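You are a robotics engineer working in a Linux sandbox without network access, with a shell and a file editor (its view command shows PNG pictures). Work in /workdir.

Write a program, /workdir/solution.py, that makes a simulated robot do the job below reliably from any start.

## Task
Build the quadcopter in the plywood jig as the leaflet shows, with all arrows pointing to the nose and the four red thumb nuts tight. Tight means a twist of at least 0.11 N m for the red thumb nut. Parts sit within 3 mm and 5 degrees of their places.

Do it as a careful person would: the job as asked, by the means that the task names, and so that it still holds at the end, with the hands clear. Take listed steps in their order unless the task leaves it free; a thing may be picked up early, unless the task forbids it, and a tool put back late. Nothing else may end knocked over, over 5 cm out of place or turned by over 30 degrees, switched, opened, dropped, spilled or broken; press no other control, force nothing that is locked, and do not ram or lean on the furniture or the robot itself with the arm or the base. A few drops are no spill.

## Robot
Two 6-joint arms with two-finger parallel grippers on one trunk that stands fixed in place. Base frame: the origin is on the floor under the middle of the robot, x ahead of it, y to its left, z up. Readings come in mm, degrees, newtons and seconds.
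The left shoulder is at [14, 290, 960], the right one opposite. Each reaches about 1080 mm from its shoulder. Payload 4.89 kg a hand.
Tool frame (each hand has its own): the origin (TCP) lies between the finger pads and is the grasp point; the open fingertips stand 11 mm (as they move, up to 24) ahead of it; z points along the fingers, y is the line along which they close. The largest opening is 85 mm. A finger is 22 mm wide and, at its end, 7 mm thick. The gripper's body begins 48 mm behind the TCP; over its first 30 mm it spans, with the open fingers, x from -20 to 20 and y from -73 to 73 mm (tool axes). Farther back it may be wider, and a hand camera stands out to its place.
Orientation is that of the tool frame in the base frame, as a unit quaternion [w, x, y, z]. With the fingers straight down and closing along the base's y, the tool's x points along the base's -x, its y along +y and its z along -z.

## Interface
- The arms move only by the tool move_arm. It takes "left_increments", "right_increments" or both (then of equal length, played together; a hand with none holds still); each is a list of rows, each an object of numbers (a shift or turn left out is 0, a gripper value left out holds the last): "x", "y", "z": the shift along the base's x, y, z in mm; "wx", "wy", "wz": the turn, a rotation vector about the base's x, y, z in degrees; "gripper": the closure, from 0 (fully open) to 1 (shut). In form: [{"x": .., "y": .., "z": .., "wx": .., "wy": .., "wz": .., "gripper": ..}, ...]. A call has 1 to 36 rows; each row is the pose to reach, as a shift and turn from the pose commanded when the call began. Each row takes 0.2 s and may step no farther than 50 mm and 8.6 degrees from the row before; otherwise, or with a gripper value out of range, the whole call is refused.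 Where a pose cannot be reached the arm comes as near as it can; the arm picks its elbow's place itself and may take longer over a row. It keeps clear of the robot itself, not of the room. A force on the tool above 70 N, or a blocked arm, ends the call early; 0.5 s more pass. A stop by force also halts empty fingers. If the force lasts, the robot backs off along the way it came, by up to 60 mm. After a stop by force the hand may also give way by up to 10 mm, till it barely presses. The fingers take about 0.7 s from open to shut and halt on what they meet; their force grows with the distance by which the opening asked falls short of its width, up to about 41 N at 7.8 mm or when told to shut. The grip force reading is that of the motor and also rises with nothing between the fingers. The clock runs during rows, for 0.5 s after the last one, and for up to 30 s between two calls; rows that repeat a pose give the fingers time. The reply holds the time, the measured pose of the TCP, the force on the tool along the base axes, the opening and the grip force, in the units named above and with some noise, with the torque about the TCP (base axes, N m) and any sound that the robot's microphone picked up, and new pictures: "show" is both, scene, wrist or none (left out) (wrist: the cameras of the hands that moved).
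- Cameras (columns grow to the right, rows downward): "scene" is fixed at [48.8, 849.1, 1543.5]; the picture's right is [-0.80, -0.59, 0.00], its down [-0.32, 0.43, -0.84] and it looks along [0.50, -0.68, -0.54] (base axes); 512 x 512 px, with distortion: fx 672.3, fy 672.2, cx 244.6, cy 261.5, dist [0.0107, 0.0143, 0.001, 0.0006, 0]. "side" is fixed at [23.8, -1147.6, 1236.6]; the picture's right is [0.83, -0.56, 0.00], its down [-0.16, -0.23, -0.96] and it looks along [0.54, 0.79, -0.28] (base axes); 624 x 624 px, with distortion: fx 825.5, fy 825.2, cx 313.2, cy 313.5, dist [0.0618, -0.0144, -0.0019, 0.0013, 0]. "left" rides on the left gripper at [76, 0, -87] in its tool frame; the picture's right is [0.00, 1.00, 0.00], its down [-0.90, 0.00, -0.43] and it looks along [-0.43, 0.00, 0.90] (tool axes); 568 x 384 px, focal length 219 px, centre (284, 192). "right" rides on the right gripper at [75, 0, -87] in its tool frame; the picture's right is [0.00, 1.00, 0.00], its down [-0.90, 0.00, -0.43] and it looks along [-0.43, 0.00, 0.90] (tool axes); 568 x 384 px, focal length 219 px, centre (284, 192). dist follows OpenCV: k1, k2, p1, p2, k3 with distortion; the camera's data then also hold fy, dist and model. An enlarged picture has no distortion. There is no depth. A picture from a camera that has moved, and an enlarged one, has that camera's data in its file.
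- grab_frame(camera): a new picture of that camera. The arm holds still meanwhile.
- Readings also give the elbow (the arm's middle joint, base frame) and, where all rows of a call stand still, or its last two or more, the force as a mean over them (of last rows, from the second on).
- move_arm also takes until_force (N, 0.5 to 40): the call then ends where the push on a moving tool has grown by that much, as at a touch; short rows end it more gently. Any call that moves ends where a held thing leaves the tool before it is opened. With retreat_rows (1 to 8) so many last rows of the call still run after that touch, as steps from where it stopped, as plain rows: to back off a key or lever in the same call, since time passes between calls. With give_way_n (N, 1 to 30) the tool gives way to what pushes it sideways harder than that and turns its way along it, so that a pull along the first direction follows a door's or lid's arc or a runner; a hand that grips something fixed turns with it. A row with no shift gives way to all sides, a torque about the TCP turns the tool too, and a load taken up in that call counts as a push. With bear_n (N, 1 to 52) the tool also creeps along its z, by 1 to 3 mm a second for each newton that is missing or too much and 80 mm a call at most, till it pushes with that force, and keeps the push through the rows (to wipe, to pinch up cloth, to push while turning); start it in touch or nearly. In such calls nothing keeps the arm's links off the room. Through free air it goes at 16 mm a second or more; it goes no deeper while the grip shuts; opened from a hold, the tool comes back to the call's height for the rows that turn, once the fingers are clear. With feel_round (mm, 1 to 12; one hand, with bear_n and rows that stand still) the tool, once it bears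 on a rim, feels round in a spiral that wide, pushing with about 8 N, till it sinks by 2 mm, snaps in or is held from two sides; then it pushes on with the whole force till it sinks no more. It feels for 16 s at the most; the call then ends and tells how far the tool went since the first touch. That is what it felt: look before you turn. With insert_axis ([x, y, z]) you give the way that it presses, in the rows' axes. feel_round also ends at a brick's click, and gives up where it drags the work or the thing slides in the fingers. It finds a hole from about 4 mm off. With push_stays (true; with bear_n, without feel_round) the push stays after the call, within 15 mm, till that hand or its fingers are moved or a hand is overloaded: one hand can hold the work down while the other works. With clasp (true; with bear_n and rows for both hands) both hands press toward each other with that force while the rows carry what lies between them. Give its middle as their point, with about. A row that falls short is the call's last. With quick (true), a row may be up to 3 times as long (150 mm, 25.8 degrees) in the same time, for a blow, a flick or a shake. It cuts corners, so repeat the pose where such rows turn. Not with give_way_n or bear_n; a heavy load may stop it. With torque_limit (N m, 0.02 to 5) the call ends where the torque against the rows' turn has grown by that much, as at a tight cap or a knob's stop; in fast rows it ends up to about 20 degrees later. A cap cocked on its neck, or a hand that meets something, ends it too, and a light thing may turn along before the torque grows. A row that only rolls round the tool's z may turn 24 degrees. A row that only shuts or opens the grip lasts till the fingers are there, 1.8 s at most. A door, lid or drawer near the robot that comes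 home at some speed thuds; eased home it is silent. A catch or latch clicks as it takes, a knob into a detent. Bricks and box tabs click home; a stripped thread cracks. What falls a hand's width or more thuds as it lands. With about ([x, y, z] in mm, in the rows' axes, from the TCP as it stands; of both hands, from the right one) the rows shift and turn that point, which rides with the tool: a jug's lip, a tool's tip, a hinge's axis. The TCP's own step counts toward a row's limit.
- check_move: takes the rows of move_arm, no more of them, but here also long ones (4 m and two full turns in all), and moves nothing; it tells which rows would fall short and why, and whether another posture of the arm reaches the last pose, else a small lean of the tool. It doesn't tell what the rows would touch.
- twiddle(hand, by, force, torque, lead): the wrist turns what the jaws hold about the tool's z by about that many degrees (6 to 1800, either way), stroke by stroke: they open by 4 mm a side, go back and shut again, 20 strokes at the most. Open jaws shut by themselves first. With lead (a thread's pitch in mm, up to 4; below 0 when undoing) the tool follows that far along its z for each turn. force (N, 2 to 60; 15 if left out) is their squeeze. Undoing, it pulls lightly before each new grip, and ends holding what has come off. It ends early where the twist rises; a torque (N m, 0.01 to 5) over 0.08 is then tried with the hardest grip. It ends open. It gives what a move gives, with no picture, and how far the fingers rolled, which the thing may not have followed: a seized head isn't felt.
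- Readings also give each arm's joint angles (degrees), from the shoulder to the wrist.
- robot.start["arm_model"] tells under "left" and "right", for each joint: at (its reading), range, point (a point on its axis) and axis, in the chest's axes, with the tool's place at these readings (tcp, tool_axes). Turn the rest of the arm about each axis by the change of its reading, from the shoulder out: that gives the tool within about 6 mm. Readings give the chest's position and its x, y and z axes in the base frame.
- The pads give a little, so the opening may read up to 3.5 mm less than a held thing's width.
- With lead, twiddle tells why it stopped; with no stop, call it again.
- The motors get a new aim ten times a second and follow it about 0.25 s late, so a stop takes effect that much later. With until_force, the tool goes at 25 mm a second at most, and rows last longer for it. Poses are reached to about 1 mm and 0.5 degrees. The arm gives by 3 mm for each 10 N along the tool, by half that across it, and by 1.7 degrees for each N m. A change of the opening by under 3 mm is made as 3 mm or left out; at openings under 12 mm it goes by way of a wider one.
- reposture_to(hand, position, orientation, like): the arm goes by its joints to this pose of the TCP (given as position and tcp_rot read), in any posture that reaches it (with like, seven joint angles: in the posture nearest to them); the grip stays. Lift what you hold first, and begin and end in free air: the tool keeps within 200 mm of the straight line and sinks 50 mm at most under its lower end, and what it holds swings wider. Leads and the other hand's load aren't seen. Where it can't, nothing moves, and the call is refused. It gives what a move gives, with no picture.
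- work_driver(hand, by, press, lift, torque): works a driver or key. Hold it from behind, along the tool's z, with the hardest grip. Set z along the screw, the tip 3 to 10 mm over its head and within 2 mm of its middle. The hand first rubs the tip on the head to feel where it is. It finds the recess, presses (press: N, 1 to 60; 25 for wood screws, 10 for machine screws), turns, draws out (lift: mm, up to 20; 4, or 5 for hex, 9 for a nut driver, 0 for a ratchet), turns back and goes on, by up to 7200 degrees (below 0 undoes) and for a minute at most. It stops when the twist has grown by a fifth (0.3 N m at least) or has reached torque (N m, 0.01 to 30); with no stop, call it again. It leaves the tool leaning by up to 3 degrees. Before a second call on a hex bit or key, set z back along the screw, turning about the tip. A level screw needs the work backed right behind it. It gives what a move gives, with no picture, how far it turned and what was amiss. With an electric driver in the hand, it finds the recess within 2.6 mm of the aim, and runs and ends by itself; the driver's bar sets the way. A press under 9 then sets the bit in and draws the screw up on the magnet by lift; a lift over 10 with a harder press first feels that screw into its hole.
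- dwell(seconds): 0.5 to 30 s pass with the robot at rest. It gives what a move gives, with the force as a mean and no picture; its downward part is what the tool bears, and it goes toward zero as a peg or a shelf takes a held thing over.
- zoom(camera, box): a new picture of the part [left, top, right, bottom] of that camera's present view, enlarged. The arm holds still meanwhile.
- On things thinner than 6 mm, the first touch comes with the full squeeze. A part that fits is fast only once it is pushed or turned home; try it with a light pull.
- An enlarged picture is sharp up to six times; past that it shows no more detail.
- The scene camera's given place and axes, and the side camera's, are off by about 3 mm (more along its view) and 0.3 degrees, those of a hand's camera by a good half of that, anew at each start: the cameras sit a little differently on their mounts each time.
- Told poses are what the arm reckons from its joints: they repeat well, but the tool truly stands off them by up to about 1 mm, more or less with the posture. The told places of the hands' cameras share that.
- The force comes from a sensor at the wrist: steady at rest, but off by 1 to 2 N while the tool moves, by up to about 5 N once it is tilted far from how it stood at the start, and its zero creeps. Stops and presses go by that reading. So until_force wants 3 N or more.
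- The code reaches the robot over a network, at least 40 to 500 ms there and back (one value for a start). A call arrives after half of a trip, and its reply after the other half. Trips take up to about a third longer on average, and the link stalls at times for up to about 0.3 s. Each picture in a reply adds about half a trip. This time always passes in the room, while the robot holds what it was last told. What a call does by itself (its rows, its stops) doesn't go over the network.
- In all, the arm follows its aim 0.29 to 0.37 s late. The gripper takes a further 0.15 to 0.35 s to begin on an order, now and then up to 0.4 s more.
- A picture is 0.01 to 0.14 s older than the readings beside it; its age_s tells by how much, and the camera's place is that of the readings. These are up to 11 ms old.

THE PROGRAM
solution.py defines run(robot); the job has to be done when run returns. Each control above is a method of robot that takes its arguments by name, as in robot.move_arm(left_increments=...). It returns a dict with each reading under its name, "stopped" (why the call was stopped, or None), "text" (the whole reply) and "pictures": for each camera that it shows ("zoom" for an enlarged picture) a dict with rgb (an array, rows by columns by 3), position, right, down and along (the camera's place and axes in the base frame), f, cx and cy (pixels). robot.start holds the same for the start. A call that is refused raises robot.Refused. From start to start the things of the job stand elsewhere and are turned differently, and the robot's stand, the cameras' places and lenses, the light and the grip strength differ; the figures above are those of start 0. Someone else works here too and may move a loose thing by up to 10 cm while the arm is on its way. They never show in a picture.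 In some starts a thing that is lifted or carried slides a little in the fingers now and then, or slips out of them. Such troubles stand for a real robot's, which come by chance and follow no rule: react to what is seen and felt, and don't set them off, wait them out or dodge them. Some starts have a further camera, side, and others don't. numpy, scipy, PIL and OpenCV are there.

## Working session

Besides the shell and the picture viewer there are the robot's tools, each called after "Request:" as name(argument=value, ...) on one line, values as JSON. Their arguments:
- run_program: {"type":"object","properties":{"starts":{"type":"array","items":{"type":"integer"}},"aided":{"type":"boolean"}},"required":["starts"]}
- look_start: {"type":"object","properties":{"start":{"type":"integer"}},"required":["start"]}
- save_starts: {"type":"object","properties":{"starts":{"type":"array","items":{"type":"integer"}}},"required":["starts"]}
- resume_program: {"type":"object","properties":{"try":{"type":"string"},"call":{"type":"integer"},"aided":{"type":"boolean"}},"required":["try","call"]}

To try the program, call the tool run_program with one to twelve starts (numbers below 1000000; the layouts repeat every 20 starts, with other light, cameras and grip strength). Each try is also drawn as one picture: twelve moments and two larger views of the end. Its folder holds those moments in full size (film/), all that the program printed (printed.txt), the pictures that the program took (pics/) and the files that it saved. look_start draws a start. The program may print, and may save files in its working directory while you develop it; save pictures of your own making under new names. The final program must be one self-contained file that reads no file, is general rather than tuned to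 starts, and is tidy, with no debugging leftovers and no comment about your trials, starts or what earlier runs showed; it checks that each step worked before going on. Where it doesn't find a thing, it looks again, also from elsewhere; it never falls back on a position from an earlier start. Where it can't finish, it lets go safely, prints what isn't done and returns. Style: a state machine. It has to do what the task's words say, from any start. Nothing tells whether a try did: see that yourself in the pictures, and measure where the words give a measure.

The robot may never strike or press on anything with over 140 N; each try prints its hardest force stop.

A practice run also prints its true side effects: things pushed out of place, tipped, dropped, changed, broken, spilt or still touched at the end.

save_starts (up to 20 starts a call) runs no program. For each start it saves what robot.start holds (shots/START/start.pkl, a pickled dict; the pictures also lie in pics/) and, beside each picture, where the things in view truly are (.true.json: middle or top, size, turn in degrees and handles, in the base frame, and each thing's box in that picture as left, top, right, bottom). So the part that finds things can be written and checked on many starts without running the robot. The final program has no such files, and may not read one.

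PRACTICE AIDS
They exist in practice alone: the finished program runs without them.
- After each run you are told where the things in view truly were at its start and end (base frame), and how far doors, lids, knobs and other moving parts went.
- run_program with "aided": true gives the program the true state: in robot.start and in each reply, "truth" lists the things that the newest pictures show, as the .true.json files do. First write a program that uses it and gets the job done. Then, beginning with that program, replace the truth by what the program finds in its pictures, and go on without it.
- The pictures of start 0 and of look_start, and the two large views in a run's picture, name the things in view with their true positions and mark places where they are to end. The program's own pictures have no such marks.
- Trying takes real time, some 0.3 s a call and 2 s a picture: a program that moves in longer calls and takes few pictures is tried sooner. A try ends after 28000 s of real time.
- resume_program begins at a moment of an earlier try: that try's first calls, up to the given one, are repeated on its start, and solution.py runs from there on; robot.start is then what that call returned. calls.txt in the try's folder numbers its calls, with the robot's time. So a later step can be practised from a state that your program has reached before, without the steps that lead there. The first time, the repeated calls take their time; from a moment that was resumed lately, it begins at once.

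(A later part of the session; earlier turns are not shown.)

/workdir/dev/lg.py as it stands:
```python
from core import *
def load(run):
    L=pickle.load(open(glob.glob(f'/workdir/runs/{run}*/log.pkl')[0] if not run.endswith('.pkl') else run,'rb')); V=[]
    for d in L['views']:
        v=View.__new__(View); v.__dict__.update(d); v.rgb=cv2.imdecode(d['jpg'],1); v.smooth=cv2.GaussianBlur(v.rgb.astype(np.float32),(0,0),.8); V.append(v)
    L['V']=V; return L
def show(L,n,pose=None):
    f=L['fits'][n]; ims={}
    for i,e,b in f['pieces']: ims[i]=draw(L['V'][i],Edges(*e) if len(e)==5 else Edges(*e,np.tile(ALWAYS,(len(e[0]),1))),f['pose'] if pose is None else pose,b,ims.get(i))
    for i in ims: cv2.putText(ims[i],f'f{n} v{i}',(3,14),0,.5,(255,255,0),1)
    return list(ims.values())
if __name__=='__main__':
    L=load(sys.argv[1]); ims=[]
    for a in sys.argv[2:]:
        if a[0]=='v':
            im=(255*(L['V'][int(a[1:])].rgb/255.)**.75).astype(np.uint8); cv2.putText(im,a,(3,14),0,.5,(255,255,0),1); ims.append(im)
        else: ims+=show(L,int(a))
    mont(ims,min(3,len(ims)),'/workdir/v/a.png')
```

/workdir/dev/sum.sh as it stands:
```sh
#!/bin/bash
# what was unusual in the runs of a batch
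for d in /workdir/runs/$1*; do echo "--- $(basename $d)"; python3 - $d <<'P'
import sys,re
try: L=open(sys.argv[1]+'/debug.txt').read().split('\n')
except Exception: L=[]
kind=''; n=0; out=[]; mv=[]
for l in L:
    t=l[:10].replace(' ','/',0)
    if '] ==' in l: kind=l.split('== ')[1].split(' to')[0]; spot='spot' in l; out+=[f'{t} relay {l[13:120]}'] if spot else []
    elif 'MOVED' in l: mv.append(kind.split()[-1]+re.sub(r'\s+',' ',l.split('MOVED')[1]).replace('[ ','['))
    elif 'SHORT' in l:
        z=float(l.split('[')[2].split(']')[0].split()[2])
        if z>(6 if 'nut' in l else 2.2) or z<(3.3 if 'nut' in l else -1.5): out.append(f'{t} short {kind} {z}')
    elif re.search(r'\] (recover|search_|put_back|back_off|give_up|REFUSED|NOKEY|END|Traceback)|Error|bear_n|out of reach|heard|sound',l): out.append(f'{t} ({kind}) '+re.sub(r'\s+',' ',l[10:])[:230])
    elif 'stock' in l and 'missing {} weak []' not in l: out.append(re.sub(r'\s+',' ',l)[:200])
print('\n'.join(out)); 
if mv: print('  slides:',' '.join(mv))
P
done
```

```bash
cd /workdir; cat src/60_bench.py src/70_hand.py
```

```text
# ---------------------------------------------------------------- what is known about the bench

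TRAY_THICKNESS = 6.5
# In the jig's frame: where loose parts may lie, and places to put one down, nearest first.
BENCH_LOW, BENCH_HIGH = np.array([-340.0, -420.0]), np.array([205.0, 455.0])
SPOTS = sorted((spot for spot in itertools.product(range(-15, 176, 30), range(-330, 391, 30)) if norm(spot) > 80), key=norm)
FURNITURE_SOLID, JIG_SOLID, LEAFLET_SOLID = Solid(FURNITURE), Solid(JIG.blocks), Solid(LEAFLET.blocks)

# With no seat, the part is only put down elsewhere.
Move = namedtuple("Move", "part seat plan")


class Part:
    def __init__(self, kind, pose, score=1.0):
        self.kind, self.pose, self.score = kind, pose, score
        self.model, self.solid = MODELS[kind], part_solid(kind)
        self.tight = False

    @property
    def middle(self):
        return apply(self.pose, (self.solid.low + self.solid.high) / 2)

    @property
    def corners(self):
        return apply(self.pose, self.solid.corners)

    @property
    def body(self):
        return self.pose, self.model.blocks

    def obstacle(self):
        return Obstacle(self.pose, self.solid)

    def clashes(self, other):
        """Whether this sighting is likely to be a piece of another part, or the same part again."""
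        if {self.kind, other.kind} == {"stud plate", "battery deck"} or self.kind == other.kind:
            return norm((self.middle - other.middle)[:2]) < min(1.8 * self.solid.high[1], 20)
        flattened = other.solid.blocks + [[0, 0, -50], [0, 0, 50]]
        return self.model.round and distance(apply(inverse(other.pose), [self.middle]), flattened) < 2


class Bench:
    """The jig, what is fitted in it and what lies around it."""

    def __init__(self, jig):
        self.jig = jig
        self.plate = jig @ shift(z=RAIL_TOP)
        self.leaflet = self.leaflet_at(-155)
        self.trays = np.zeros((0, 3))
        self.loose, self.fitted = [], []

    # ------------------------------------------------------------ places

    @property
    def level(self):
        return self.jig[2, 3] - BOARD_THICKNESS

    def local(self, points):
        return apply(inverse(self.jig), points)

    def ground(self, point):
        """The height of the board, a tray or the bench under a point."""
        if np.abs(self.local(point)[:2]).max() < 126:
            return self.jig[2, 3]
        on_tray = np.count_nonzero(np.linalg.norm((self.trays - point)[:, :2], axis=1) < 12) > 20
        return self.level + TRAY_THICKNESS * on_tray

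    def on_bench(self, points):
        """Whether points lie over the part of the bench that the leaflet leaves free."""
        local, sheet = self.local(points)[..., :2], apply(inverse(self.leaflet), points)
        return ((local > BENCH_LOW) & (local < BENCH_HIGH)).all(-1) & ((sheet[..., 2] > 0) | (sheet[..., 1] > 212))

    def leaflet_at(self, x):
        return self.jig @ shift(x, -64, -BOARD_THICKNESS) @ turn(y=60)

    def seated(self, seats):
        """The parts as they lie in these seats."""
        return [Part(seat.kind, self.plate @ seat.pose) for seat in seats]

    def obstacles(self, *but):
        fixed = [Obstacle(self.jig, FURNITURE_SOLID), Obstacle(self.jig, JIG_SOLID), Obstacle(self.leaflet, LEAFLET_SOLID),
                 Obstacle(np.eye(4), points=self.trays)]
        return fixed + [part.obstacle() for part in self.seated(self.fitted) + self.loose if part not in but]

    # ------------------------------------------------------------ progress

    def empty_seats(self):
        return [seat for seat in SEATS if seat not in self.fitted]

    def next_seats(self):
        """The seats that the first unfinished step has left."""
        empty = self.empty_seats()
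        return [seat for seat in empty if any(seat in step and empty[0] in step for step in STEPS)]

    def missing(self):
        """How many of each kind are neither fitted nor known to lie about."""
        return COUNTS - Counter(thing.kind for thing in self.fitted + self.loose)

    # ------------------------------------------------------------ measuring

    def relocate(self, measured, expected):
        """Correct the jig and the plate by what one of them was found to be off."""
        correction = measured @ inverse(expected)
        self.jig, self.plate = correction @ self.jig, correction @ self.plate

    def measure_work(self, sights):
        """Measure the assembly, or else the empty jig, in (view, bodies that hide it) sights."""
        parts = self.seated(self.fitted)
        pieces = [(moved(part.model.edges, seat.pose), [other.body for other in parts if other is not part])
                  for seat, part in zip(self.fitted, parts)] or [(moved(JIG.edges, inverse(self.plate) @ self.jig), [])]
        pieces = [(view, edges, bodies + more) for view, more in sights for edges, bodies in pieces]
        fit = fit_pieces(pieces, self.plate, (2, 2, 1.5, 0.05, 0.05, 0.5), (2.5, 1.5, 1, 0.6, 0.4))
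        if fit.support < 0.5:
            fit = max(fit, fit_pieces(pieces, self.plate, (8, 8, 1.5, 0.05, 0.05, 3), (12, 8, 6, 4, 2.5, 1.5, 1, 0.6, 0.4)),
                      key=lambda fit: fit.support)
        if fit.support > 0.35:
            self.relocate(fit.pose, self.plate)

    def measure_surroundings(self, views):
        """Measure the jig, the leaflet and the trays in views from high above."""
        self.relocate(fit_edges(JIG.edges, self.jig, views, (3, 3, 3, 0.02, 0.02, 1), (3, 2, 1, 0.6)).pose, self.jig)
        leaflet = max((fit_edges(LEAFLET.edges, self.leaflet_at(x), views, (15, 15, 0.1, 0.01, 0.01, 3), (16, 10, 6, 3, 2, 1),
                                 axes=self.jig[:3, :3]) for x in (-155, -172)), key=lambda fit: fit.support)
        if leaflet.support > 0.4:
            self.leaflet = leaflet.pose
        reach = apply(self.jig, [(x, y, 0) for x, y in itertools.product(*zip(BENCH_LOW, BENCH_HIGH))])
        xs, ys = (np.arange(low, high, 4.0) for low, high in zip(reach.min(0)[:2], reach.max(0)[:2]))
        wood = plan_view(map(Colours, views), "wood", xs, ys, self.level + TRAY_THICKNESS) > 0.6
        rows, columns = np.nonzero(cv2.morphologyEx(wood.astype(np.uint8), cv2.MORPH_OPEN, np.ones((3, 3))))
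        points = np.c_[xs[rows], ys[columns], np.full(len(rows), self.level + TRAY_THICKNESS)]
        self.trays = points[self.on_bench(points) & (np.abs(self.local(points)[:, :2]).max(1) > 136)]

    def sight(self, kinds, views):
        """The upright parts of these kinds that seem to show in views from one place."""
        colours, eye, found = [Colours(view) for view in views], views[0].eye, []
        frame = list(itertools.product(*zip((0, 0), PICTURE_SIZE)))
        seen = np.concatenate([view.on_level(frame, self.level)[:, :2] for view in views])
        for kind in kinds:
            most = COUNTS[kind] + (4 if kind == "spacer" else 1)
            for score, pose in search(MODELS[kind], colours, seen.min(0), seen.max(0), self.level + LONG_PARTS.get(kind, 0), most):
                if score > 0.6:
                    rise = 0 if kind in LONG_PARTS else self.ground(place(pose)) - self.level
                    match = refine(kind, shift(*(eye - place(pose)) * rise / (eye[2] - pose[2, 3])) @ pose, colours)
                    found.append(Part(kind, match.pose, match.score))
        return found

    def take_stock(self, sightings, views):
        """Keep the best of the known parts and new sightings.  One that the views don't confirm counts for little."""
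        for part in self.loose:
            if any(view.sees(part.corners).all() for view in views):
                part.score = min(part.score, 0.4)
        candidates, self.loose = self.loose + sightings, []
        for part in sorted(candidates, key=lambda part: -part.score - 0.3 * (not part.model.round)):
            if (self.missing()[part.kind] and part.score > 0.35 and self.on_bench(part.middle)
                    and not any(part.clashes(other) for other in self.loose + self.seated(self.fitted))):
                self.loose.append(part)

    # ------------------------------------------------------------ planning

    def next_move(self, prejudice):
        """The Move that fits a part of the present step, or else one that makes that possible, or None."""
        pairs = [(part, seat) for seat in self.next_seats() for part in self.loose if part.kind == seat.kind]
        moves = [Move(part, seat, self.plan_fitting(part, part.pose, seat, prejudice)) for part, seat in pairs]
        moves = [move for move in moves if move.plan]
        if moves:
            choices = Counter(move.part for move in moves)
            return min(moves, key=lambda move: (choices[move.part], move.plan.cost))
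        in_the_way = [other for part, seat in pairs for other in self.blockers(part, seat)]
        neighbours = [other for part, seat in pairs for other in self.loose if other is not part
                      and (other.obstacle().gap(part.pose, part.solid) < AMPLE_GAP or norm(other.middle - part.middle) < 70)]
        for part in dict.fromkeys(in_the_way + [part for part, _ in pairs] + neighbours):
            plan = self.plan_putting_down(part, prejudice)
            if plan:
                return Move(part, None, plan)
        return None

    def blockers(self, part, seat):
        """The other loose parts that lie where a part is to go."""
        return [other for other in self.loose
                if other is not part and other.obstacle().gap(self.plate @ seat.pose, part.solid) < 1.5]

    def plan_fitting(self, part, start, seat, prejudice):
        if self.blockers(part, seat):
            return None
        return plan_transfer(part.kind, start, [(0, self.plate @ seat.pose)], self.obstacles(part), prejudice,
                             screw_on=part.kind == "thumb nut")

    def free_places(self, part):
        """For each spot on the board or the bare bench with room for a part, its poses there."""
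        taken = self.obstacles(part)[2:] + [other.obstacle() for other in self.seated(self.empty_seats())]
        middle = (part.solid.low + part.solid.high) / 2
        for x, y in SPOTS:
            poses = []
            for yaw in [0] if part.model.round else range(0, 360, 45):
                pose = self.jig @ level_pose(x, y, 0, yaw) @ shift(-middle[0], -middle[1], -part.solid.low[2])
                from_middle = np.abs(self.local(apply(pose, part.solid.edges))[:, :2]).max(1)
                on_board = from_middle.max() < 122
                pose = pose if on_board else shift(z=-BOARD_THICKNESS) @ pose
                if ((on_board or from_middle.min() > 134) and self.on_bench(apply(pose, 1.1 * part.solid.corners)).all()
                        and all(obstacle.gap(pose, part.solid) > 6 for obstacle in taken)):
                    poses.append(pose)
            if poses and norm((apply(poses[0], middle) - part.middle)[:2]) > 40:
                yield poses

    def plan_putting_down(self, part, prejudice):
        """A plan to put a part down where it is in nobody's way and can be taken to a seat, or None."""
        seats, obstacles, options = [seat for seat in self.empty_seats() if seat.kind == part.kind], self.obstacles(part), []
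        for poses in itertools.islice(self.free_places(part), 14):
            for plan in filter(None, (plan_transfer(part.kind, part.pose, [(0, pose)], obstacles, prejudice) for pose in poses)):
                onward = (self.plan_fitting(part, plan.goal, seat, lambda side, grasp: 0) for seat in seats)
                options += [(plan.cost + other.cost, plan) for other in itertools.islice(filter(None, onward), 1)]
            if len(options) > 5:
                break
        return min(options, key=lambda option: option[0])[1] if options else None
# ---------------------------------------------------------------- one arm with its gripper and camera

ROWS_PER_CALL = 36
FINGER_BOXES = ([142, 192, 426, 384], [213, 288, 355, 384])
SURVEY_BOXES = ([40, 20, 324, 212], [244, 20, 528, 212])
PAD_GIVE = 4.5  # the opening may read this much less than a held part's width


class Halted(Exception):
    """A move through what should be free air was cut short."""


class Dropped(Exception):
    """The held part is no longer between the fingers."""


class Hand:
    def __init__(self, robot, side):
        self.robot, self.side = robot, side
        self.mount = None
        self.offset = np.zeros(6)  # from the told pose to the one that the camera's data imply
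        self.held_width = 0.0
        self.note(robot.start)
        self.lose_track()

    def note(self, reply):
        w, x, y, z = reply[f"{self.side}_tcp_rot"]
        self.told = shift(*reply[f"{self.side}_position"])
        self.told[:3, :3] = Rotation.from_quat([x, y, z, w]).as_matrix()
        self.opening = reply[f"{self.side}_width"]
        return reply

    def lose_track(self):
        """The commanded pose is not known any more.  The readings after the next free moves will tell it."""
        self.commanded, self.free_moves = self.told, 0

    @property
    def pose(self):
        """Where the tool is."""
        return nudged(self.told, self.offset)

    @property
    def aim(self):
        """Where the tool was last sent.  The arm takes a pose only to about a millimetre."""
        return nudged(self.commanded, self.offset)

    # ------------------------------------------------------------ moving

    def play(self, poses, opening=None, **options):
        """Run one call with a row for each pose.  Gives why it was stopped, or None."""
        steps = [difference(pose, self.aim) for pose in poses]
        rows = [dict(zip(("x", "y", "z", "wx", "wy", "wz"), step.round(3).tolist())) for step in steps]
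        if opening is not None:
            rows[0]["gripper"] = float(np.clip(1 - opening / WIDE_OPEN, 0, 1))
        reply = self.note(self.robot.move_arm(**{f"{self.side}_increments": rows}, **options))
        self.commanded, stopped = nudged(self.commanded, steps[-1]), reply["stopped"]
        if self.held_width and self.opening < self.held_width - PAD_GIVE:
            self.lose_track()
            raise Dropped
        if stopped and "as was asked" in stopped:
            self.commanded[2, 3] = self.told[2, 3]
        elif stopped or "bear_n" in options or "out of reach" in reply["text"]:
            self.lose_track()
        return stopped

    def move(self, *poses, pace=40.0, opening=None):
        """Go through free air by way of these poses."""
        path = [self.aim]
        for pose in poses:
            path += line(self.side, path[-1], pose, pace) if norm(difference(pose, path[-1])) > 0.01 else []
        path = path[1:] + path[-1:]
        while path:
            count = sum(1 for _ in itertools.takewhile(
                lambda pose: norm(difference(pose, self.aim)[3:]) < 160, path[:ROWS_PER_CALL]))
            stopped = self.play(path[:count], opening)
            if stopped or norm(difference(path[count - 1], self.pose)) > 15:
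                self.lose_track()
                raise Halted(stopped or "the arm fell short")
            path, opening = path[count:], None
        self.free_moves += 1
        self.commanded = nudged(self.commanded, max(0.2, 1 / self.free_moves) * difference(self.told, self.commanded))

    def feel_down(self, tool, legs, force):
        """Go straight down to a tool pose until a touch.  A leg is (height over it, step size)."""
        heights = [self.aim[2, 3] - tool[2, 3]] * 3
        for end, step in legs:
            if end < heights[-1]:
                heights += np.linspace(heights[-1], end, int(np.ceil((heights[-1] - end) / step)) + 1)[1:].tolist()
        path = [shift(z=height) @ tool for height in heights]
        return any(self.play(path[first:first + ROWS_PER_CALL], until_force=force)
                   for first in range(0, len(path), ROWS_PER_CALL))

    def feel_round(self):
        """Bear down and circle until the held part sinks."""
        self.play([self.aim] * 3, bear_n=9, feel_round=4, insert_axis=[0, 0, -1])

    def twiddle(self, **options):
        reply = self.note(self.robot.twiddle(hand=self.side, **options))
        self.held_width = 0.0
        self.lose_track()
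        return reply

    def shut_on(self, width):
        """Shut the fingers.  Gives whether they met something of that width."""
        self.play([self.aim] * 2, opening=0)
        self.held_width = width if -PAD_GIVE < self.opening - width < 2 else 0.0
        return bool(self.held_width)

    def open_to(self, opening):
        self.held_width = 0.0
        self.play([self.aim] * 2, opening)

    # ------------------------------------------------------------ looking

    def picture(self, box):
        picture = self.robot.zoom(camera=self.side, box=[int(round(edge)) for edge in box])["pictures"]["zoom"]
        self.offset = difference(View(picture).tool, self.told)
        return picture

    def view(self, box):
        return View(self.picture(box), CAMERA if self.mount is None else self.mount, max(self.opening, self.held_width))

    def look(self, points, margin=6.0):
        """A view enlarged to take in these points, with a margin in mm."""
        local = apply(inverse(self.pose @ (CAMERA if self.mount is None else self.mount)), points)
        depths = np.maximum(local[:, 2:], 20)
        low = np.maximum((PICTURE_SIZE / 2 + FOCAL * (local[:, :2] - margin) / depths).min(0), 0)
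        high = np.minimum((PICTURE_SIZE / 2 + FOCAL * (local[:, :2] + margin) / depths).max(0), PICTURE_SIZE)
        size = PICTURE_SIZE * np.clip(((high - low) / PICTURE_SIZE).max(), 1 / 6, 1)
        corner = np.clip((low + high - size) / 2, 0, PICTURE_SIZE - size)
        return self.view([*corner, *(corner + size)])

    def calibrate(self):
        """Find out how the camera sits on the hand, if that is not known yet."""
        if self.mount is None and self.opening > WIDE_OPEN - 1:
            self.mount = camera_mount([self.picture(box) for box in FINGER_BOXES])
```

```bash
cd /workdir; cat dev/footer.py dev/exp_torque.py; dev/sum.sh 019
```

```text
# ================= development only =================
import pickle as _pk, sys as _sys, time as _time, traceback as _tb, re as _re, resource as _res
np.set_printoptions(precision=2, suppress=True, linewidth=200)
_LOG = dict(views=[], fits=[], truth=[], states=[])
_CUR = dict(b=None, t=0, n=0, state='', start=None)
_F = []
def _p(*a):
    if not _F: _F.append(open('debug.txt', 'w'))
    print(f"[{_CUR['n']:3d} {_CUR['t']:4.0f}]", *a, file=_F[0], flush=True)
class _Robot:
    def __init__(s, r): s._r = r; s.start = r.start; s.Refused = r.Refused
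    def __getattr__(s, name):
        f = getattr(s._r, name)
        def call(**kw):
            try: rep = f(**kw)
            except s.Refused as e: _p('REFUSED', name, str(e)[:300]); raise
            _CUR['n'] += 1; _CUR['t'] = rep.get('t', _CUR['t']); _CUR['rep'] = rep
            if 'truth' in rep: _LOG['truth'].append((_CUR['n'], rep['truth']))
            h = _CUR['b'].hand.side; opts = {k: v for k, v in kw.items() if 'increments' not in k}
            txt = rep['text']
            if name == 'twiddle' or (name == 'move_arm' and (opts or rep['stopped'])) or name == 'dwell':
                _p('   ', name, opts, 'pos', rep[h + '_position'], 'F', rep[h + '_force'], 'T', rep[h + '_ft_torque'], 'w', rep[h + '_width'], '|', (rep['stopped'] or '')[:(18 if 'as was asked' in (rep['stopped'] or '') else 300)], len(kw.get(h + '_increments', [])))
            lines = [l for l in txt.split('\n') if not l.startswith(('t:', 'left_', 'right_', 'chest', 'left joints', 'right joints')) and l != rep['stopped']]
            if name != 'zoom' and lines: _p('      text', ' / '.join(lines)[:400])
            if name == 'twiddle' and 'fingers rolled' not in rep:
                _p('NOKEY', list(rep)); rep['fingers rolled'] = float(_re.search(r'rolled: (-?[\d.]+)', txt).group(1))
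            return rep
        return call
_view = Hand.view
def _hview(self, box):
    v = _view(self, box); v.n = len(_LOG['views'])
    _LOG['views'].append(dict(jpg=cv2.imencode('.png', v.rgb)[1], camera=v.camera, tool=v.tool, focal=v.focal, centre=v.centre, fingers=v.fingers, call=_CUR['n'], state=_CUR['state'], side=self.side))
    return v
Hand.view = _hview
def _note(who, pieces, start, f, spread=None, kw={}, extra=''):
    d = difference(f.pose, start)
    _p(f"    fit#{len(_LOG['fits'])} {who} v{sorted({getattr(v, 'n', -1) for v, _, _ in pieces})} sup {f.support:.2f} n {f.count} d", d, 'at', place(f.pose), extra)
    _LOG['fits'].append(dict(who=who, pieces=[(getattr(v, 'n', -1), tuple(e), b) for v, e, b in pieces], start=start, pose=f.pose, spread=spread, kw=kw, kind=getattr(_CUR['b'].part, 'kind', None)))
_fit = fit_pieces
def fit_pieces(pieces, pose, spread, reaches, *a, **k):
    f = _fit(pieces, pose, spread, reaches, *a, **k)
    fr = _sys._getframe(1); names = []
    while fr and len(names) < 5: names.append(fr.f_code.co_name); fr = fr.f_back
    who = next(n for n in names if n not in ('fit_edges', '<genexpr>', '<listcomp>'))
    if who in ('approach', 'measure_work', 'find_jig'): _note(who, pieces, pose, f, spread, k)
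    return f
_track = track_held
def track_held(model, view, held):
    f, mv = _track(model, view, held); p = shift(*apply(inverse(held), [0, 0, 15]))
    _note('measure_held', [(view, model.edges, ())], view.tool @ held, f._replace(pose=view.tool @ f.pose), extra=f'MOVED {difference(f.pose @ p, held @ p)[[0, 2, 4]]}' if mv else '')
    return f, mv
_guides = measure_on_guides
def measure_on_guides(model, view, seated, rise, bodies):
    f = _guides(model, view, seated, rise, bodies); _note('check', [(view, model.edges, bodies)], seated, f); return f
_refine = refine
def refine(kind, pose, colours):
    m = _refine(kind, pose, colours)
    if _CUR['state'] == 'approach': _note('refine', [(colours[0].view, MODELS[kind].edges, ())], pose, Fit(m.pose, m.score, 0))
    return m
_stock = Bench.take_stock
def _st(self, sightings, views):
    _stock(self, sightings, views)
    _p('    stock: missing', dict(self.missing()), 'weak', [(p.kind, round(p.score, 2), self.local(p.middle).round().tolist()) for p in self.loose if p.score < .62], 'v', [v.n for v in views])
Bench.take_stock = _st
_short = Builder.short
def _sh(self):
    if _CUR.get('short') != _CUR['n']: _p('    SHORT', self.part.kind, difference(self.hand.pose @ self.held, self.goal()), 'rise', round(self.seat.rise, 1))
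    _CUR['short'] = _CUR['n']; return _short(self)
Builder.short = _sh
def _wrap(name):
    f = getattr(Builder, name)
    def g(self, *a):
        _CUR['state'] = name
        if name == 'choose':
            b = self.bench
            _LOG['states'].append(dict(call=_CUR['n'], jig=b.jig, plate=b.plate, leaflet=b.leaflet, trays=b.trays, loose=[(p.kind, p.pose, p.score) for p in b.loose],
                 fitted=[SEATS.index(s) for s in b.fitted], mounts={h: v.mount for h, v in self.hands.items()}, side=self.hand.side, parked=set(self.parked)))
            if len(b.fitted) >= _STOP: return self.finish
        elif name == 'approach':
            q = self.plan; _p('==', self.part.kind, 'to', place(self.seat.pose) if self.seat else f'spot {self.bench.local(place(q.goal)).round()}', q.side, 'tilt', q.grasp.tilt, 'open', q.grasp.opening, f'cost {q.cost:.1f} score {self.part.score:.2f}', self.bench.local(self.part.middle).round())
        else: _p(name, *a)
        r = f(self, *a)
        if name == 'grasp': _p('    width', self.hand.opening)
        return r
    g.__name__ = name
    setattr(Builder, name, g)
def run(robot):
    for n in _STATE_NAMES.split():
        if hasattr(Builder, n): _wrap(n)
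    b = _CUR['b'] = Builder(_Robot(robot)); t0 = _time.time()
    m = _re.search(r'start(\d+)', __import__('os').getcwd()); _CUR['start'] = int(m.group(1)) if m else None; _p('START', _CUR['start'], __import__('os').getcwd())
    try:
        if _RESUME:
            st = [s for s in _pk.load(open(_RESUME[0], 'rb'))['states'] if s['call'] == _RESUME[1]][-1]
            B = b.bench = Bench(st['jig']); B.plate, B.leaflet, B.trays = st['plate'], st['leaflet'], st['trays']
            B.loose = [Part(*x) for x in st['loose']]; B.fitted = [SEATS[i] for i in st['fitted']]
            for h in b.hands: b.hands[h].mount = st['mounts'][h]
            b.hand = b.hands[st['side']]; b.parked = st['parked']; b.find_jig = b.choose; _CUR['n'] = _RESUME[1]
        b.run()
    except Exception: print(_tb.format_exc()[-600:]); _p(_tb.format_exc())
    _pk.dump(_LOG, open('log.pkl', 'wb'))
    _p('END fitted', len(b.bench.fitted) if b.bench else None, 'real', round(_time.time() - t0), 'cpu', round(_time.process_time()), 'MB', _res.getrusage(0).ru_maxrss // 1024)

#TEMP torque experiment on the last nut
_tighten = Builder.tighten
def _t2(self):
    nxt = _tighten(self)
    if len(self.bench.fitted) < 17 or not self.part.tight: return nxt
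    h = self.hand; R = self.robot; K = h.side + '_increments'
    def rep(r, tag): h.note(r); _p('EXP', tag, round(heading(h.told), 1), 'F', r[h.side + '_force'], 'T', r[h.side + '_ft_torque'], r[h.side + '_width'], r[h.side + '_joint angles'][-1])
    t = shift(z=1) @ self.goal() @ self.plan.grasp.pose
    h.move(tool_pose(h.side, place(t), t[:3, 2], 0), pace=5)
    rep(R.dwell(seconds=1), 'open'); rep(R.move_arm(**{K: [{'gripper': 1}] * 6}), 'shut'); rep(R.dwell(seconds=1), 'shut')
    if int(self.bench.jig[1, 3] + 500) // 50 % 2:
        for lim in (.05, .08, .11, .14, .17, .2, .25, .3):
            rep(R.move_arm(**{K: [{'wz': .5 * k} for k in range(1, 21)]}, torque_limit=lim), f'undo {lim}')
            rep(R.dwell(seconds=1), '  rest'); rep(R.move_arm(**{K: [{'gripper': .7}] * 4}), '  open'); rep(R.move_arm(**{K: [{'gripper': 1}] * 5}), '  shut')
    else:
        rep(R.move_arm(**{K: [{'gripper': .7}] * 4}), '  open')
        for tq in (.12, .17, .22, .3, .4, .6): rep(R.twiddle(hand=h.side, by=360, force=20, torque=tq, lead=.7), f'twiddle {tq}')
    h.lose_track()
    return nxt
Builder.tighten = _t2
--- 019_start20
[ 51   91] (orange arm)  search_nearby
[ 89  170] short orange arm 2.68
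[200  383] short video transmitter 11.07
[201  386] short video transmitter 2.56
[202  386] short video transmitter 2.34
[220  421] short spacer 39.0
[287  556] (battery deck)  text heard: thud
[287  556] (battery deck)  recover
[287  556] (battery deck)  search_nearby
[312  594] (battery deck)  search_nearby
[315  596] (battery deck)  search_again
[318 603] stock: missing {} weak [('battery deck', 0.5, [-74.0, 370.0, 1.0])] v [138, 139]
[321  605] (battery deck)  search_again
[324  611] (battery deck)  search_again
[327 616] stock: missing {} weak [('battery deck', 0.5, [-74.0, 370.0, -0.0])] v [144, 145]
[330  619] (battery deck)  search_again
[330  619] (battery deck)  give_up the battery deck cannot be taken
[331  627] (battery deck)  END fitted 13 real 594 cpu 74 MB 196
  slides: transmitter [0.91 -2.18 1.69]
--- 019_start23
[ 30 33] stock: missing {} weak [('speed controller', 0.62, [45.0, 182.0, -7.0])] v []
[ 51   97] (orange arm)  search_nearby
[ 54 103] stock: missing {} weak [('speed controller', 0.62, [45.0, 182.0, -7.0])] v [25, 26]
[183  365] relay  video transmitter to spot [ 2. 90.  0.] right tilt 0 open 46 cost 1.6 score 0.81 [ 48. 387.   3.]
[212  429] short video transmitter 9.58
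[231  469] short spacer -1.71
[339  826] (thumb nut)  text heard: thud
[339  826] (thumb nut)  recover
[339  826] (thumb nut)  search_nearby
[430 1608] (thumb nut)  END fitted 18 real 2107 cpu 81 MB 200
  slides: transmitter [1.49 -1.77 1.03] transmitter [0.7 -1.4 0.78]
--- 019_start24
[160  281] (orange arm)  give_up the blue arm could not be fitted
[161  287] (orange arm)  END fitted 2 real 281 cpu 31 MB 196
  slides: plate [0.7 -0.19 0.45]
--- 019_start26
[ 87  167] short orange arm 45.32
[111  216] (blue arm)  search_nearby
[202  390] short video transmitter 11.17
[203  393] short video transmitter 2.68
[204  393] short video transmitter 2.6
[258  497] short spacer 40.69
[259  500] short spacer 38.19
[260  500] short spacer 41.25
[268  510] short spacer 41.63
[269  513] short spacer 41.12
[270  513] short spacer 41.28
[271  527] (spacer)  move_arm {'bear_n': 9, 'feel_round': 4, 'insert_axis': [0, 0, -1]} pos [665.4, 176.2, 830.7] F [-0.9, -0.1, 1.8] T [0.12, -0.08, 0.02] w 11.2 | stopped in row 3 (left hand): it sank and bears again, or is held from two sides; the
[271  527] short spacer 24.88
[279  537] short spacer 41.2
[280  540] short spacer 41.2
[281  540] short spacer 40.63
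[282  547] (spacer)  move_arm {'bear_n': 9, 'feel_round': 4, 'insert_axis': [0, 0, -1]} pos [669.8, 173.4, 805.6] F [0.4, -0.6, 2.1] T [0.12, -0.03, 0.03] w 11.2 | stopped in row 3 (left hand): it sank and bears again, or is held from two sides; the 
[323  626] (thumb nut)  search_nearby
[407 1354] relay  thumb nut to spot [15. 90.  0.] left tilt 20 open 29.5 cost 6.4 score 0.72 [-222.  153.   -7.]
[456 1770] (thumb nut)  give_up a thumb nut does not go tight
[458 1779] (thumb nut)  END fitted 17 real 2561 cpu 94 MB 220
  slides: transmitter [1.17 -2.01 1.28] spacer [-0.11 0.11 1.53] spacer [-0.59 -3.03 0.65] spacer [-0.38 -1.34 1.53]
--- 019_start27
[179  347] relay  video transmitter to spot [ 2. 90.  0.] right tilt 0 open 46 cost 5.2 score 0.84 [ 34. 412.   3.]
[209  414] short video transmitter 10.82
[210  418] short video transmitter 2.52
[211  418] short video transmitter 2.91
[284  568] short spacer 40.55
[358 1024] relay  thumb nut to spot [15. 90.  0.] right tilt -30 open 29.5 cost 10.8 score 0.82 [-220.  328.   -5.]
[398 1271] relay  thumb nut to spot [15. 90.  0.] right tilt -40 open 29.5 cost 17.0 score 0.77 [ 51. 139.  -7.]
[450 1712] (thumb nut)  END fitted 18 real 2300 cpu 93 MB 207
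  slides: controller [-0.87 3.82 4.94] transmitter [1.17 -1.83 1.01] transmitter [0.95 -1.12 1.5 ] spacer [1.88 5.57 -1.25] spacer [0.28 1.06 0.52] spacer [-0.22 -0.26 1.6 ] nut [0.03 -0.38 -1.83]
--- 019_start29
[123  231] relay  speed controller to spot [-15. -95.   0.] right tilt 30 open 56 cost 16.5 score 0.91 [112. 175.  -7.]
[156  309] relay  flight controller to spot [-15.  90.  -0.] right tilt -30 open 53 cost 19.6 score 0.83 [-242.  196.   -8.]
[216  438] (video transmitter)  text right hand out of reach, approached as far as the arm can: row 30 (row 30: joint 3 at its end (1 is at the shoulder); short by 18.0 mm and 0.0 degrees)
[216  438] (video transmitter)  back_off
[218  440] (video transmitter)  text right hand out of reach, approached as far as the arm can: row 1 (row 1: joint 3 at its end (1 is at the shoulder); short by 11.0 mm and 0.0 degrees)
[218  440] (video transmitter)  back_off
[220  442] (video transmitter)  text right hand out of reach, approached as far as the arm can: row 1 (row 1: joint 3 at its end (1 is at the shoulder); short by 13.0 mm and 1.0 degrees)
[220  442] (video transmitter)  back_off
[222  444] (video transmitter)  text right hand out of reach, approached as far as the arm can: row 1 (row 1: joint 3 at its end (1 is at the shoulder); short by 17.0 mm and 1.0 degrees)
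[222  444] (video transmitter)  back_off
[224  446] (video transmitter)  text right hand out of reach, approached as far as the arm can: row 1 (row 1: joint 3 at its end (1 is at the shoulder); short by 14.0 mm and 1.0 degrees)
[224  446] (video transmitter)  back_off
[225  448] (video transmitter)  give_up the arm is blocked
[225  448] (video transmitter)  put_back
[231  466] (video transmitter)  END fitted 8 real 421 cpu 48 MB 201
  slides: transmitter [1.39 1.39 -9.87] transmitter [0.33 -1.55 3.41]
--- 019_start31
[141  280] relay  flight controller to spot [-15.  90.   0.] right tilt -20 open 53 cost 11.4 score 0.91 [-204.  291.   -8.]
[209  426] short video transmitter 11.32
[416 1539] (thumb nut)  END fitted 18 real 1986 cpu 76 MB 200
  slides: controller [0. 1.52 0.15] controller [-0.06 3.47 -0.16] transmitter [1.01 -1.91 1.23] deck [0.33 3.01 2.24]
--- 019_start32
[ 30 33] stock: missing {} weak [('camera pod', 0.6, [144.0, 220.0, 0.0])] v []
[ 75  156] (orange arm)  recover
[ 75  156] (orange arm)  search_nearby
[ 79 162] stock: missing {} weak [('camera pod', 0.6, [144.0, 220.0, 0.0])] v [34, 35]
[204  422] short video transmitter 10.85
[205  424] short video transmitter 10.45
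[206  424] short video transmitter 10.59
[214  436] short video transmitter 10.66
[233  474] short spacer 39.92
[397 1513] relay  thumb nut to spot [105. -30.  -0.] right tilt -47 open 29.5 cost 20.4 score 0.94 [-265.  195.   -7.]
[442 1984] (thumb nut)  give_up a thumb nut does not go tight
[443 1991] (thumb nut)  END fitted 17 real 2935 cpu 85 MB 202
  slides: transmitter [0.19 0.22 -3.23] transmitter [1.53 -1.3 -1.49] transmitter [-0.62 -0.17 5.47] spacer [-0.18 -0.22 2.37] nut [0.14 0.06 -1.76]
--- 019_start35
[193  368] short video transmitter 2.95
[194  370] short video transmitter 2.95
[195  370] short video transmitter 3.14
[232  445] short spacer 38.93
[419 1338] (thumb nut)  END fitted 18 real 1823 cpu 78 MB 210
  slides: controller [0.91 -0.35 -0.16] transmitter [1.36 -1.99 1.54]
--- 019_start37
[112  241] (blue arm)  search_nearby
[239  509] short spacer 38.86
[404 1573] (thumb nut)  END fitted 18 real 1972 cpu 78 MB 211
  slides: transmitter [1.31 -1.03 -4.38] transmitter [-0.55 -0.2 5.22] spacer [-0.2 -0.22 1.79] spacer [0.14 0.03 -1.58]
```

```bash
cd /workdir; sed -n '30,140p' runs/019_start24/debug.txt | cut -c1-220
```

```text
[ 53   94]     fit#13 approach v[25] sup 0.92 n 205 d [-0.06  0.    0.   -0.03 -0.01 -0.01] at [790.53 342.65 757.44] 
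[ 53   94] grasp
[ 54   97]     move_arm {'until_force': 5} pos [782.9, 261.3, 778.9] F [0.2, 0.5, -0.7] T [-0.04, 0.06, 0.01] w 28.4 |  14
[ 55   99]     width 13.6
[ 55   99] lift
[ 57  101]     fit#14 measure_held v[26] sup 0.92 n 145 d [-0.83 -0.02 -0.08 -0.04  0.01  0.25] at [790.41 342.82 787.98] 
[ 57  101] align
[ 59  107]     fit#15 measure_held v[27] sup 0.83 n 145 d [-0.58  0.53 -0.08 -0.05  0.05  0.21] at [785.64 -21.08 837.95] 
[ 60  107]     fit#16 measure_work v[28] sup 0.86 n 243 d [-0.12  1.43 -0.1   0.    0.    0.01] at [785.81 -19.78 760.06] 
[ 62  109]     fit#17 measure_work v[28, 29] sup 0.88 n 477 d [ 0.01 -0.24  0.13 -0.    0.   -0.13] at [785.82 -20.02 760.19] 
[ 63  109]     fit#18 measure_held v[30] sup 0.80 n 145 d [-0.56  0.51 -0.11 -0.06  0.06  0.21] at [786.   -21.18 815.84] 
[ 63  109] insert
[ 64  118]     move_arm {'until_force': 5} pos [727.7, -77.5, 783.9] F [0.0, 0.9, 0.2] T [-0.06, -0.07, 0.02] w 13.6 | stopped in row 35  36
[ 64  118]     SHORT orange arm [ 0.28 -0.16  0.65  0.23  0.04 -0.09] rise 46.5
[ 64  118] release
[ 66  122] check
[ 67  122]     fit#19 measure_work v[31] sup 0.84 n 200 d [ 0.27 -0.    0.02  0.   -0.    0.13] at [786.08 -20.02 760.21] 
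[ 67  122]     fit#20 check v[31] sup 0.79 n 198 d [ 0.01 -0.16  1.62  0.05 -0.53 -0.24] at [786.1  -20.18 764.33] 
[ 67  122] == orange arm to [0.  0.  2.5] left tilt 0 open 28.2 cost 7.5 score 0.72 [ 164. -323.    8.]
[ 69  126]     fit#21 refine v[32] sup 0.87 n 0 d [  1.49  -1.78 -10.62  -8.62  -4.15  -0.59] at [582.92 382.19 738.86] 
[ 69  126] == orange arm to [0.  0.  2.5] left tilt 0 open 28.2 cost 4.7 score 0.87 [ 164. -323.   13.]
[ 71  128]     fit#22 refine v[33] sup 0.86 n 0 d [-0.17  0.16 -0.62 -0.14 -0.39  0.11] at [582.75 382.35 738.25] 
[ 73  130]     fit#23 approach v[33, 34] sup 0.98 n 414 d [ 0.04  0.1   0.58  0.21  0.08 -0.02] at [582.79 382.45 738.83] 
[ 73  130]     fit#24 approach v[34] sup 0.95 n 205 d [ 0.02 -0.02  0.01 -0.    0.01  0.05] at [582.81 382.44 738.84] 
[ 73  130] grasp
[ 74  133]     move_arm {'until_force': 5} pos [616.3, 313.2, 780.6] F [-0.1, 0.4, 0.4] T [-0.05, 0.08, 0.0] w 28.7 | stopped in row 13  14
[ 75  135]     width 28.7
[ 75  135] == orange arm to [0.  0.  2.5] left tilt 10 open 28.2 cost 5.4 score 0.86 [ 164. -324.   13.]
[ 77  137]     fit#25 refine v[35] sup 0.86 n 0 d [ 0.08 -0.47 -0.05 -0.22  0.25 -0.05] at [582.88 381.98 738.78] 
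[ 79  139]     fit#26 approach v[35, 36] sup 0.92 n 448 d [ 0.06  0.07 -0.87 -0.08 -0.24  0.04] at [582.94 382.05 737.9 ] 
[ 79  139]     fit#27 approach v[36] sup 0.97 n 205 d [ 0.04  0.1   0.04 -0.05 -0.01 -0.02] at [582.98 382.15 737.94] 
[ 79  139] grasp
[ 80  143]     move_arm {'until_force': 5} pos [618.0, 311.3, 779.8] F [-0.3, 0.1, 0.4] T [-0.02, -0.04, 0.03] w 28.7 | stopped in row 14  14
[ 81  145]     width 28.7
[ 81  145] == orange arm to [0.  0.  2.5] left tilt 0 open 21.2 cost 6.9 score 0.86 [ 164. -323.   12.]
[ 83  147]     fit#28 refine v[37] sup 0.86 n 0 d [ 0.11  0.1   0.57  0.25 -0.11  0.05] at [583.05 382.15 738.47] 
[ 85  149]     fit#29 approach v[37, 38] sup 0.98 n 414 d [ 0.14  0.06 -0.4  -0.16 -0.06 -0.06] at [583.19 382.21 738.08] 
[ 85  149]     fit#30 approach v[38] sup 0.98 n 205 d [ 0.05  0.12  0.02 -0.03 -0.   -0.02] at [583.24 382.33 738.1 ] 
[ 85  149] grasp
[ 86  152]     move_arm {'until_force': 5} pos [616.3, 312.3, 780.7] F [0.0, 0.0, -0.1] T [-0.02, 0.01, -0.01] w 20.9 | stopped in row 13  14
[ 87  155]     width 20.9
[ 87  155] == orange arm to [0.  0.  2.5] left tilt 10 open 21.2 cost 7.0 score 0.86 [ 164. -324.   13.]
[ 89  156]     fit#31 refine v[39] sup 0.87 n 0 d [-0.14 -0.09 -0.07  0.02  0.05  0.11] at [583.05 382.12 738.01] 
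[ 91  158]     fit#32 approach v[39, 40] sup 0.92 n 443 d [ 0.02  0.02 -0.13 -0.2   0.17 -0.05] at [583.06 382.14 737.88] 
[ 91  158]     fit#33 approach v[40] sup 0.96 n 205 d [ 0.07  0.05  0.05 -0.02 -0.   -0.04] at [583.13 382.19 737.93] 
[ 91  158] grasp
[ 92  162]     move_arm {'until_force': 5} pos [617.5, 311.0, 780.4] F [0.6, 0.3, 0.4] T [-0.02, 0.05, 0.03] w 20.9 | stopped in row 13  14
[ 93  164]     width 20.9
[ 93  164] == orange arm to [0.  0.  2.5] left tilt -10 open 28.2 cost 7.5 score 0.87 [ 164. -324.   12.]
[ 95  166]     fit#34 refine v[41] sup 0.80 n 0 d [-0.03 -0.13  0.21  0.15 -0.32  0.01] at [583.03 382.01 738.08] 
[ 97  168]     fit#35 approach v[41, 42] sup 0.86 n 395 d [ 0.28  0.26  0.55  0.14  0.1  -0.16] at [583.31 382.28 738.63] 
[ 97  168]     fit#36 approach v[42] sup 0.83 n 219 d [-0.04 -0.    0.   -0.03  0.01  0.09] at [583.27 382.27 738.63] 
[ 97  168] grasp
[ 98  171]     move_arm {'until_force': 5} pos [615.2, 314.7, 781.8] F [0.0, 0.9, 0.7] T [-0.04, 0.07, -0.06] w 28.1 | stopped in row 13  14
[ 99  173]     width 28.1
[ 99  173] == orange arm to [0.  0.  2.5] left tilt 20 open 28.2 cost 7.2 score 0.80 [ 164. -323.   13.]
[101  176]     fit#37 refine v[43] sup 0.87 n 0 d [-0.27 -0.   -0.35 -0.41  0.92 -0.15] at [583.05 382.27 738.28] 
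[103  178]     fit#38 approach v[43, 44] sup 0.92 n 452 d [-0.02 -0.    0.13 -0.14  0.12 -0.05] at [583.03 382.27 738.41] 
[103  178]     fit#39 approach v[44] sup 0.97 n 214 d [-0.    0.02  0.05 -0.02 -0.02 -0.01] at [583.02 382.28 738.46] 
[103  178] grasp
[104  181]     move_arm {'until_force': 5} pos [619.1, 309.5, 781.0] F [-0.1, 0.2, 0.7] T [-0.04, 0.01, 0.08] w 27.5 | stopped in row 14  14
[105  184]     width 28.1
[105  184] == orange arm to [0.  0.  2.5] left tilt 0 open 28.2 cost 8.1 score 0.87 [ 164. -324.   13.]
[107  185]     fit#40 refine v[45] sup 0.85 n 0 d [ 0.1  -0.2  -0.31  0.23 -0.8   0.27] at [583.13 382.06 738.1 ] 
[109  187]     fit#41 approach v[45, 46] sup 0.97 n 414 d [-0.06 -0.    0.02 -0.06  0.31 -0.07] at [583.07 382.06 738.12] 
[109  187]     fit#42 approach v[46] sup 0.98 n 205 d [-0.07  0.01  0.03 -0.02  0.    0.01] at [583.01 382.07 738.15] 
[109  187] grasp
[110  191]     move_arm {'until_force': 5} pos [616.8, 313.3, 780.8] F [-0.3, 0.3, 0.4] T [-0.04, 0.0, -0.02] w 27.5 | stopped in row 12  14
[111  193]     width 28.1
[111  193] == orange arm to [0.  0.  2.5] left tilt 10 open 28.2 cost 8.5 score 0.85 [ 164. -323.   13.]
[113  195]     fit#43 refine v[47] sup 0.86 n 0 d [-0.31  0.52  0.58  0.05  0.24 -0.08] at [582.77 382.58 738.7 ] 
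[115  197]     fit#44 approach v[47, 48] sup 0.91 n 448 d [ 0.03 -0.04  0.4   0.27 -0.03  0.05] at [582.8  382.55 739.1 ] 
[115  197]     fit#45 approach v[48] sup 0.98 n 205 d [ 0.03 -0.07 -0.02  0.02  0.03  0.06] at [582.82 382.47 739.09] 
[115  197] grasp
[116  201]     move_arm {'until_force': 5} pos [617.8, 311.8, 780.1] F [0.1, 0.8, 0.1] T [-0.12, -0.03, 0.02] w 28.1 | stopped in row 14  14
[117  203]     width 28.1
[117  203] == orange arm to [0.  0.  2.5] left tilt -10 open 21.2 cost 8.4 score 0.86 [ 164. -324.   13.]
[119  205]     fit#46 refine v[49] sup 0.80 n 0 d [ 0.4  -0.56 -0.73 -0.26  0.09 -0.08] at [583.2  381.98 738.37] 
[121  207]     fit#47 approach v[49, 50] sup 0.93 n 397 d [ 0.02 -0.13 -0.95 -0.27 -0.59  0.16] at [583.22 381.85 737.43] 
[121  207]     fit#48 approach v[50] sup 0.90 n 215 d [-0.06  0.08  0.02 -0.02 -0.    0.03] at [583.16 381.94 737.44] 
[121  207] grasp
[122  210]     move_arm {'until_force': 5} pos [615.6, 314.8, 781.9] F [-0.3, 0.8, 0.3] T [-0.07, 0.02, -0.06] w 20.9 | stopped in row 12  14
[123  212]     width 20.9
[123  212] == orange arm to [0.  0.  2.5] left tilt 20 open 21.2 cost 9.1 score 0.80 [ 164. -323.   12.]
[125  215]     fit#49 refine v[51] sup 0.86 n 0 d [-0.39  0.02  1.28  0.68 -0.22  0.17] at [582.83 381.87 738.71] 
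[127  217]     fit#50 approach v[51, 52] sup 0.92 n 443 d [ 0.01  0.22 -0.42 -0.12  0.32 -0.08] at [582.84 382.09 738.28] 
[127  217]     fit#51 approach v[52] sup 0.98 n 214 d [ 0.09  0.11  0.03 -0.06  0.01 -0.01] at [582.93 382.2  738.32] 
[127  217] grasp
[128  220]     move_arm {'until_force': 5} pos [618.0, 309.5, 781.1] F [-0.8, -0.3, 0.8] T [0.04, -0.06, 0.04] w 20.9 | stopped in row 14  14
[129  223]     width 20.9
[129  223] == orange arm to [0.  0.  2.5] left tilt -20 open 28.2 cost 9.3 score 0.86 [ 164. -323.   12.]
[131  226]     fit#52 refine v[53] sup 0.56 n 0 d [ 0.32 -0.38 -0.99 -0.52 -0.1  -0.08] at [583.17 381.71 737.29] 
[133  228]     fit#53 approach v[53, 54] sup 0.85 n 350 d [-0.18  0.25  0.93  0.28  0.04  0.04] at [582.99 381.96 738.22] 
[133  228]     fit#54 approach v[54] sup 0.77 n 219 d [-0.02  0.04  0.01 -0.02 -0.01 -0.  ] at [582.97 382.   738.23] 
[133  228] grasp
[134  231]     move_arm {'until_force': 5} pos [614.3, 316.6, 782.5] F [0.0, 1.1, 0.9] T [-0.1, 0.09, -0.09] w 27.5 | stopped in row 12  13
[135  233]     width 28.1
[135  233] == orange arm to [0.  0.  2.5] left tilt 0 open 21.2 cost 9.5 score 0.56 [ 164. -323.   13.]
[137  236]     fit#55 refine v[55] sup 0.85 n 0 d [ 0.04  0.21  0.18 -0.07  0.4  -0.14] at [583.03 382.17 738.41] 
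[139  238]     fit#56 approach v[55, 56] sup 0.98 n 413 d [-0.21 -0.11 -0.18 -0.01 -0.03  0.09] at [582.82 382.06 738.23] 
[139  238]     fit#57 approach v[56] sup 0.96 n 205 d [-0.03  0.07  0.01  0.01 -0.02 -0.09] at [582.8  382.14 738.24] 
[139  238] grasp
[140  241]     move_arm {'until_force': 5} pos [616.6, 312.8, 780.9] F [-0.2, 0.8, 0.0] T [-0.11, -0.04, 0.0] w 20.9 | stopped in row 12  14
[141  243]     width 20.9
[141  243] == orange arm to [0.  0.  2.5] right tilt 20 open 28.2 cost 9.8 score 0.85 [ 164. -323.   13.]
[144  252]     fit#58 refine v[57] sup 0.87 n 0 d [ 0.01 -1.64 -0.06  0.18 -0.49  0.12] at [582.83 380.42 738.17] 
[146  255]     fit#59 approach v[57, 58] sup 0.91 n 451 d [-0.04  0.13 -0.33  0.02  0.2  -0.  ] at [582.79 380.55 737.84] 
[146  255]     fit#60 approach v[58] sup 0.96 n 214 d [-0.04  0.16  0.08 -0.14 -0.06  0.01] at [582.75 380.71 737.92] 
[146  255] grasp
[147  258]     move_arm {'until_force': 5} pos [617.7, 308.8, 781.6] F [-0.6, -0.2, 1.6] T [-0.02, -0.06, 0.0] w 28.1 | stopped in row 14  14
[148  261]     width 28.1
```

```bash
cd /workdir/dev; python lg.py 019_start24 23 v33 2>&1 | tail -3; cat mv.py | head -40; ls ../runs/019_start24; python - <<'P'
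import json,glob
for f in sorted(glob.glob('/workdir/shots/4/pics/*.true.json'))[:4]:
    for t in json.load(open(f)) if isinstance(json.load(open(f)),list) else json.load(open(f)).get('things',[]):
        print(f[-20:],{k:v for k,v in t.items() if k!='box'})
    break
P
```

```text
# mv.py RUN:item,item RUN:item ...   montage across runs
from lg import *
ims=[]
for arg in sys.argv[1:]:
    r,items=arg.split(':'); L=load(r)
    for a in items.split(','):
        if a[0]=='v':
            im=(255*(L['V'][int(a[1:])].rgb/255.)**.75).astype(np.uint8); new=[im]
        else: new=show(L,int(a))
        for im in new: cv2.putText(im,r[-3:]+' '+a,(3,378),0,.5,(255,255,0),1)
        ims+=new
mont(ims,min(3,len(ims)),'/workdir/v/a.png')
calls.txt
debug.txt
film
film.png
log.pkl
pics
printed.txt
solution.py
s/000_left.true.json {'name': 'stud plate', 'centre': [804.0, -197.0, 778.0], 'size': [80.0, 156.0, 49.0], 'yaw': 46.0, 'tilt': 1, 'foot_top_z': [752.0, 804.0]}
s/000_left.true.json {'name': 'orange motor arm', 'centre': [621.0, 303.0, 764.0], 'size': [153.0, 34.0, 51.0], 'yaw': -63.0, 'tilt': 8, 'foot_top_z': [729.0, 800.0]}
s/000_left.true.json {'name': 'orange motor arm', 'centre': [783.0, 252.0, 771.0], 'size': [153.0, 34.0, 51.0], 'yaw': -95.0, 'tilt': 0, 'foot_top_z': [746.0, 797.0]}
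s/000_left.true.json {'name': 'blue motor arm', 'centre': [718.0, 256.0, 771.0], 'size': [153.0, 34.0, 51.0], 'yaw': -93.0, 'tilt': 0, 'foot_top_z': [746.0, 797.0]}
s/000_left.true.json {'name': 'blue motor arm', 'centre': [848.0, 248.0, 771.0], 'size': [153.0, 34.0, 51.0], 'yaw': -96.0, 'tilt': 0, 'foot_top_z': [746.0, 797.0]}
s/000_left.true.json {'name': 'battery deck', 'centre': [898.0, -343.0, 756.0], 'size': [80.0, 156.0, 5.0], 'yaw': -83.0, 'tilt': 0, 'foot_top_z': [754.0, 759.0]}
s/000_left.true.json {'name': 'speed controller', 'centre': [668.0, -320.0, 745.0], 'size': [43.0, 53.0, 11.0], 'yaw': 105.0, 'tilt': 0, 'foot_top_z': [740.0, 751.0]}
s/000_left.true.json {'name': 'flight controller', 'centre': [710.0, -200.0, 745.0], 'size': [39.0, 39.0, 9.0], 'yaw': -109.0, 'tilt': 0, 'foot_top_z': [740.0, 749.0]}
s/000_left.true.json {'name': 'camera pod', 'centre': [658.0, -453.0, 752.0], 'size': [35.0, 33.0, 25.0], 'yaw': 91.0, 'tilt': 0, 'foot_top_z': [740.0, 765.0]}
s/000_left.true.json {'name': 'video transmitter', 'centre': [737.0, -406.0, 756.0], 'size': [32.0, 63.0, 31.0], 'yaw': -125.0, 'tilt': 0, 'foot_top_z': [740.0, 771.0]}
s/000_left.true.json {'name': 'frame spacer', 'centre': [621.0, -14.0, 755.0], 'size': [12.0, 12.0, 30.0], 'yaw': 61.0, 'tilt': 0, 'foot_top_z': [740.0, 770.0]}
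s/000_left.true.json {'name': 'frame spacer', 'centre': [618.0, 87.0, 755.0], 'size': [12.0, 12.0, 30.0], 'yaw': 26.0, 'tilt': 0, 'foot_top_z': [740.0, 770.0]}
s/000_left.true.json {'name': 'frame spacer', 'centre': [613.0, -321.0, 755.0], 'size': [12.0, 12.0, 30.0], 'yaw': 109.0, 'tilt': 0, 'foot_top_z': [740.0, 770.0]}
s/000_left.true.json {'name': 'frame spacer', 'centre': [646.0, -127.0, 755.0], 'size': [12.0, 12.0, 30.0], 'yaw': 41.0, 'tilt': 0, 'foot_top_z': [740.0, 770.0]}
s/000_left.true.json {'name': 'red thumb nut', 'centre': [773.0, -331.0, 746.0], 'size': [16.0, 16.0, 12.0], 'yaw': 162.0, 'tilt': 0, 'foot_top_z': [740.0, 752.0]}
s/000_left.true.json {'name': 'red thumb nut', 'centre': [635.0, -181.0, 746.0], 'size': [16.0, 16.0, 12.0], 'yaw': -178.0, 'tilt': 0, 'foot_top_z': [740.0, 752.0]}
```

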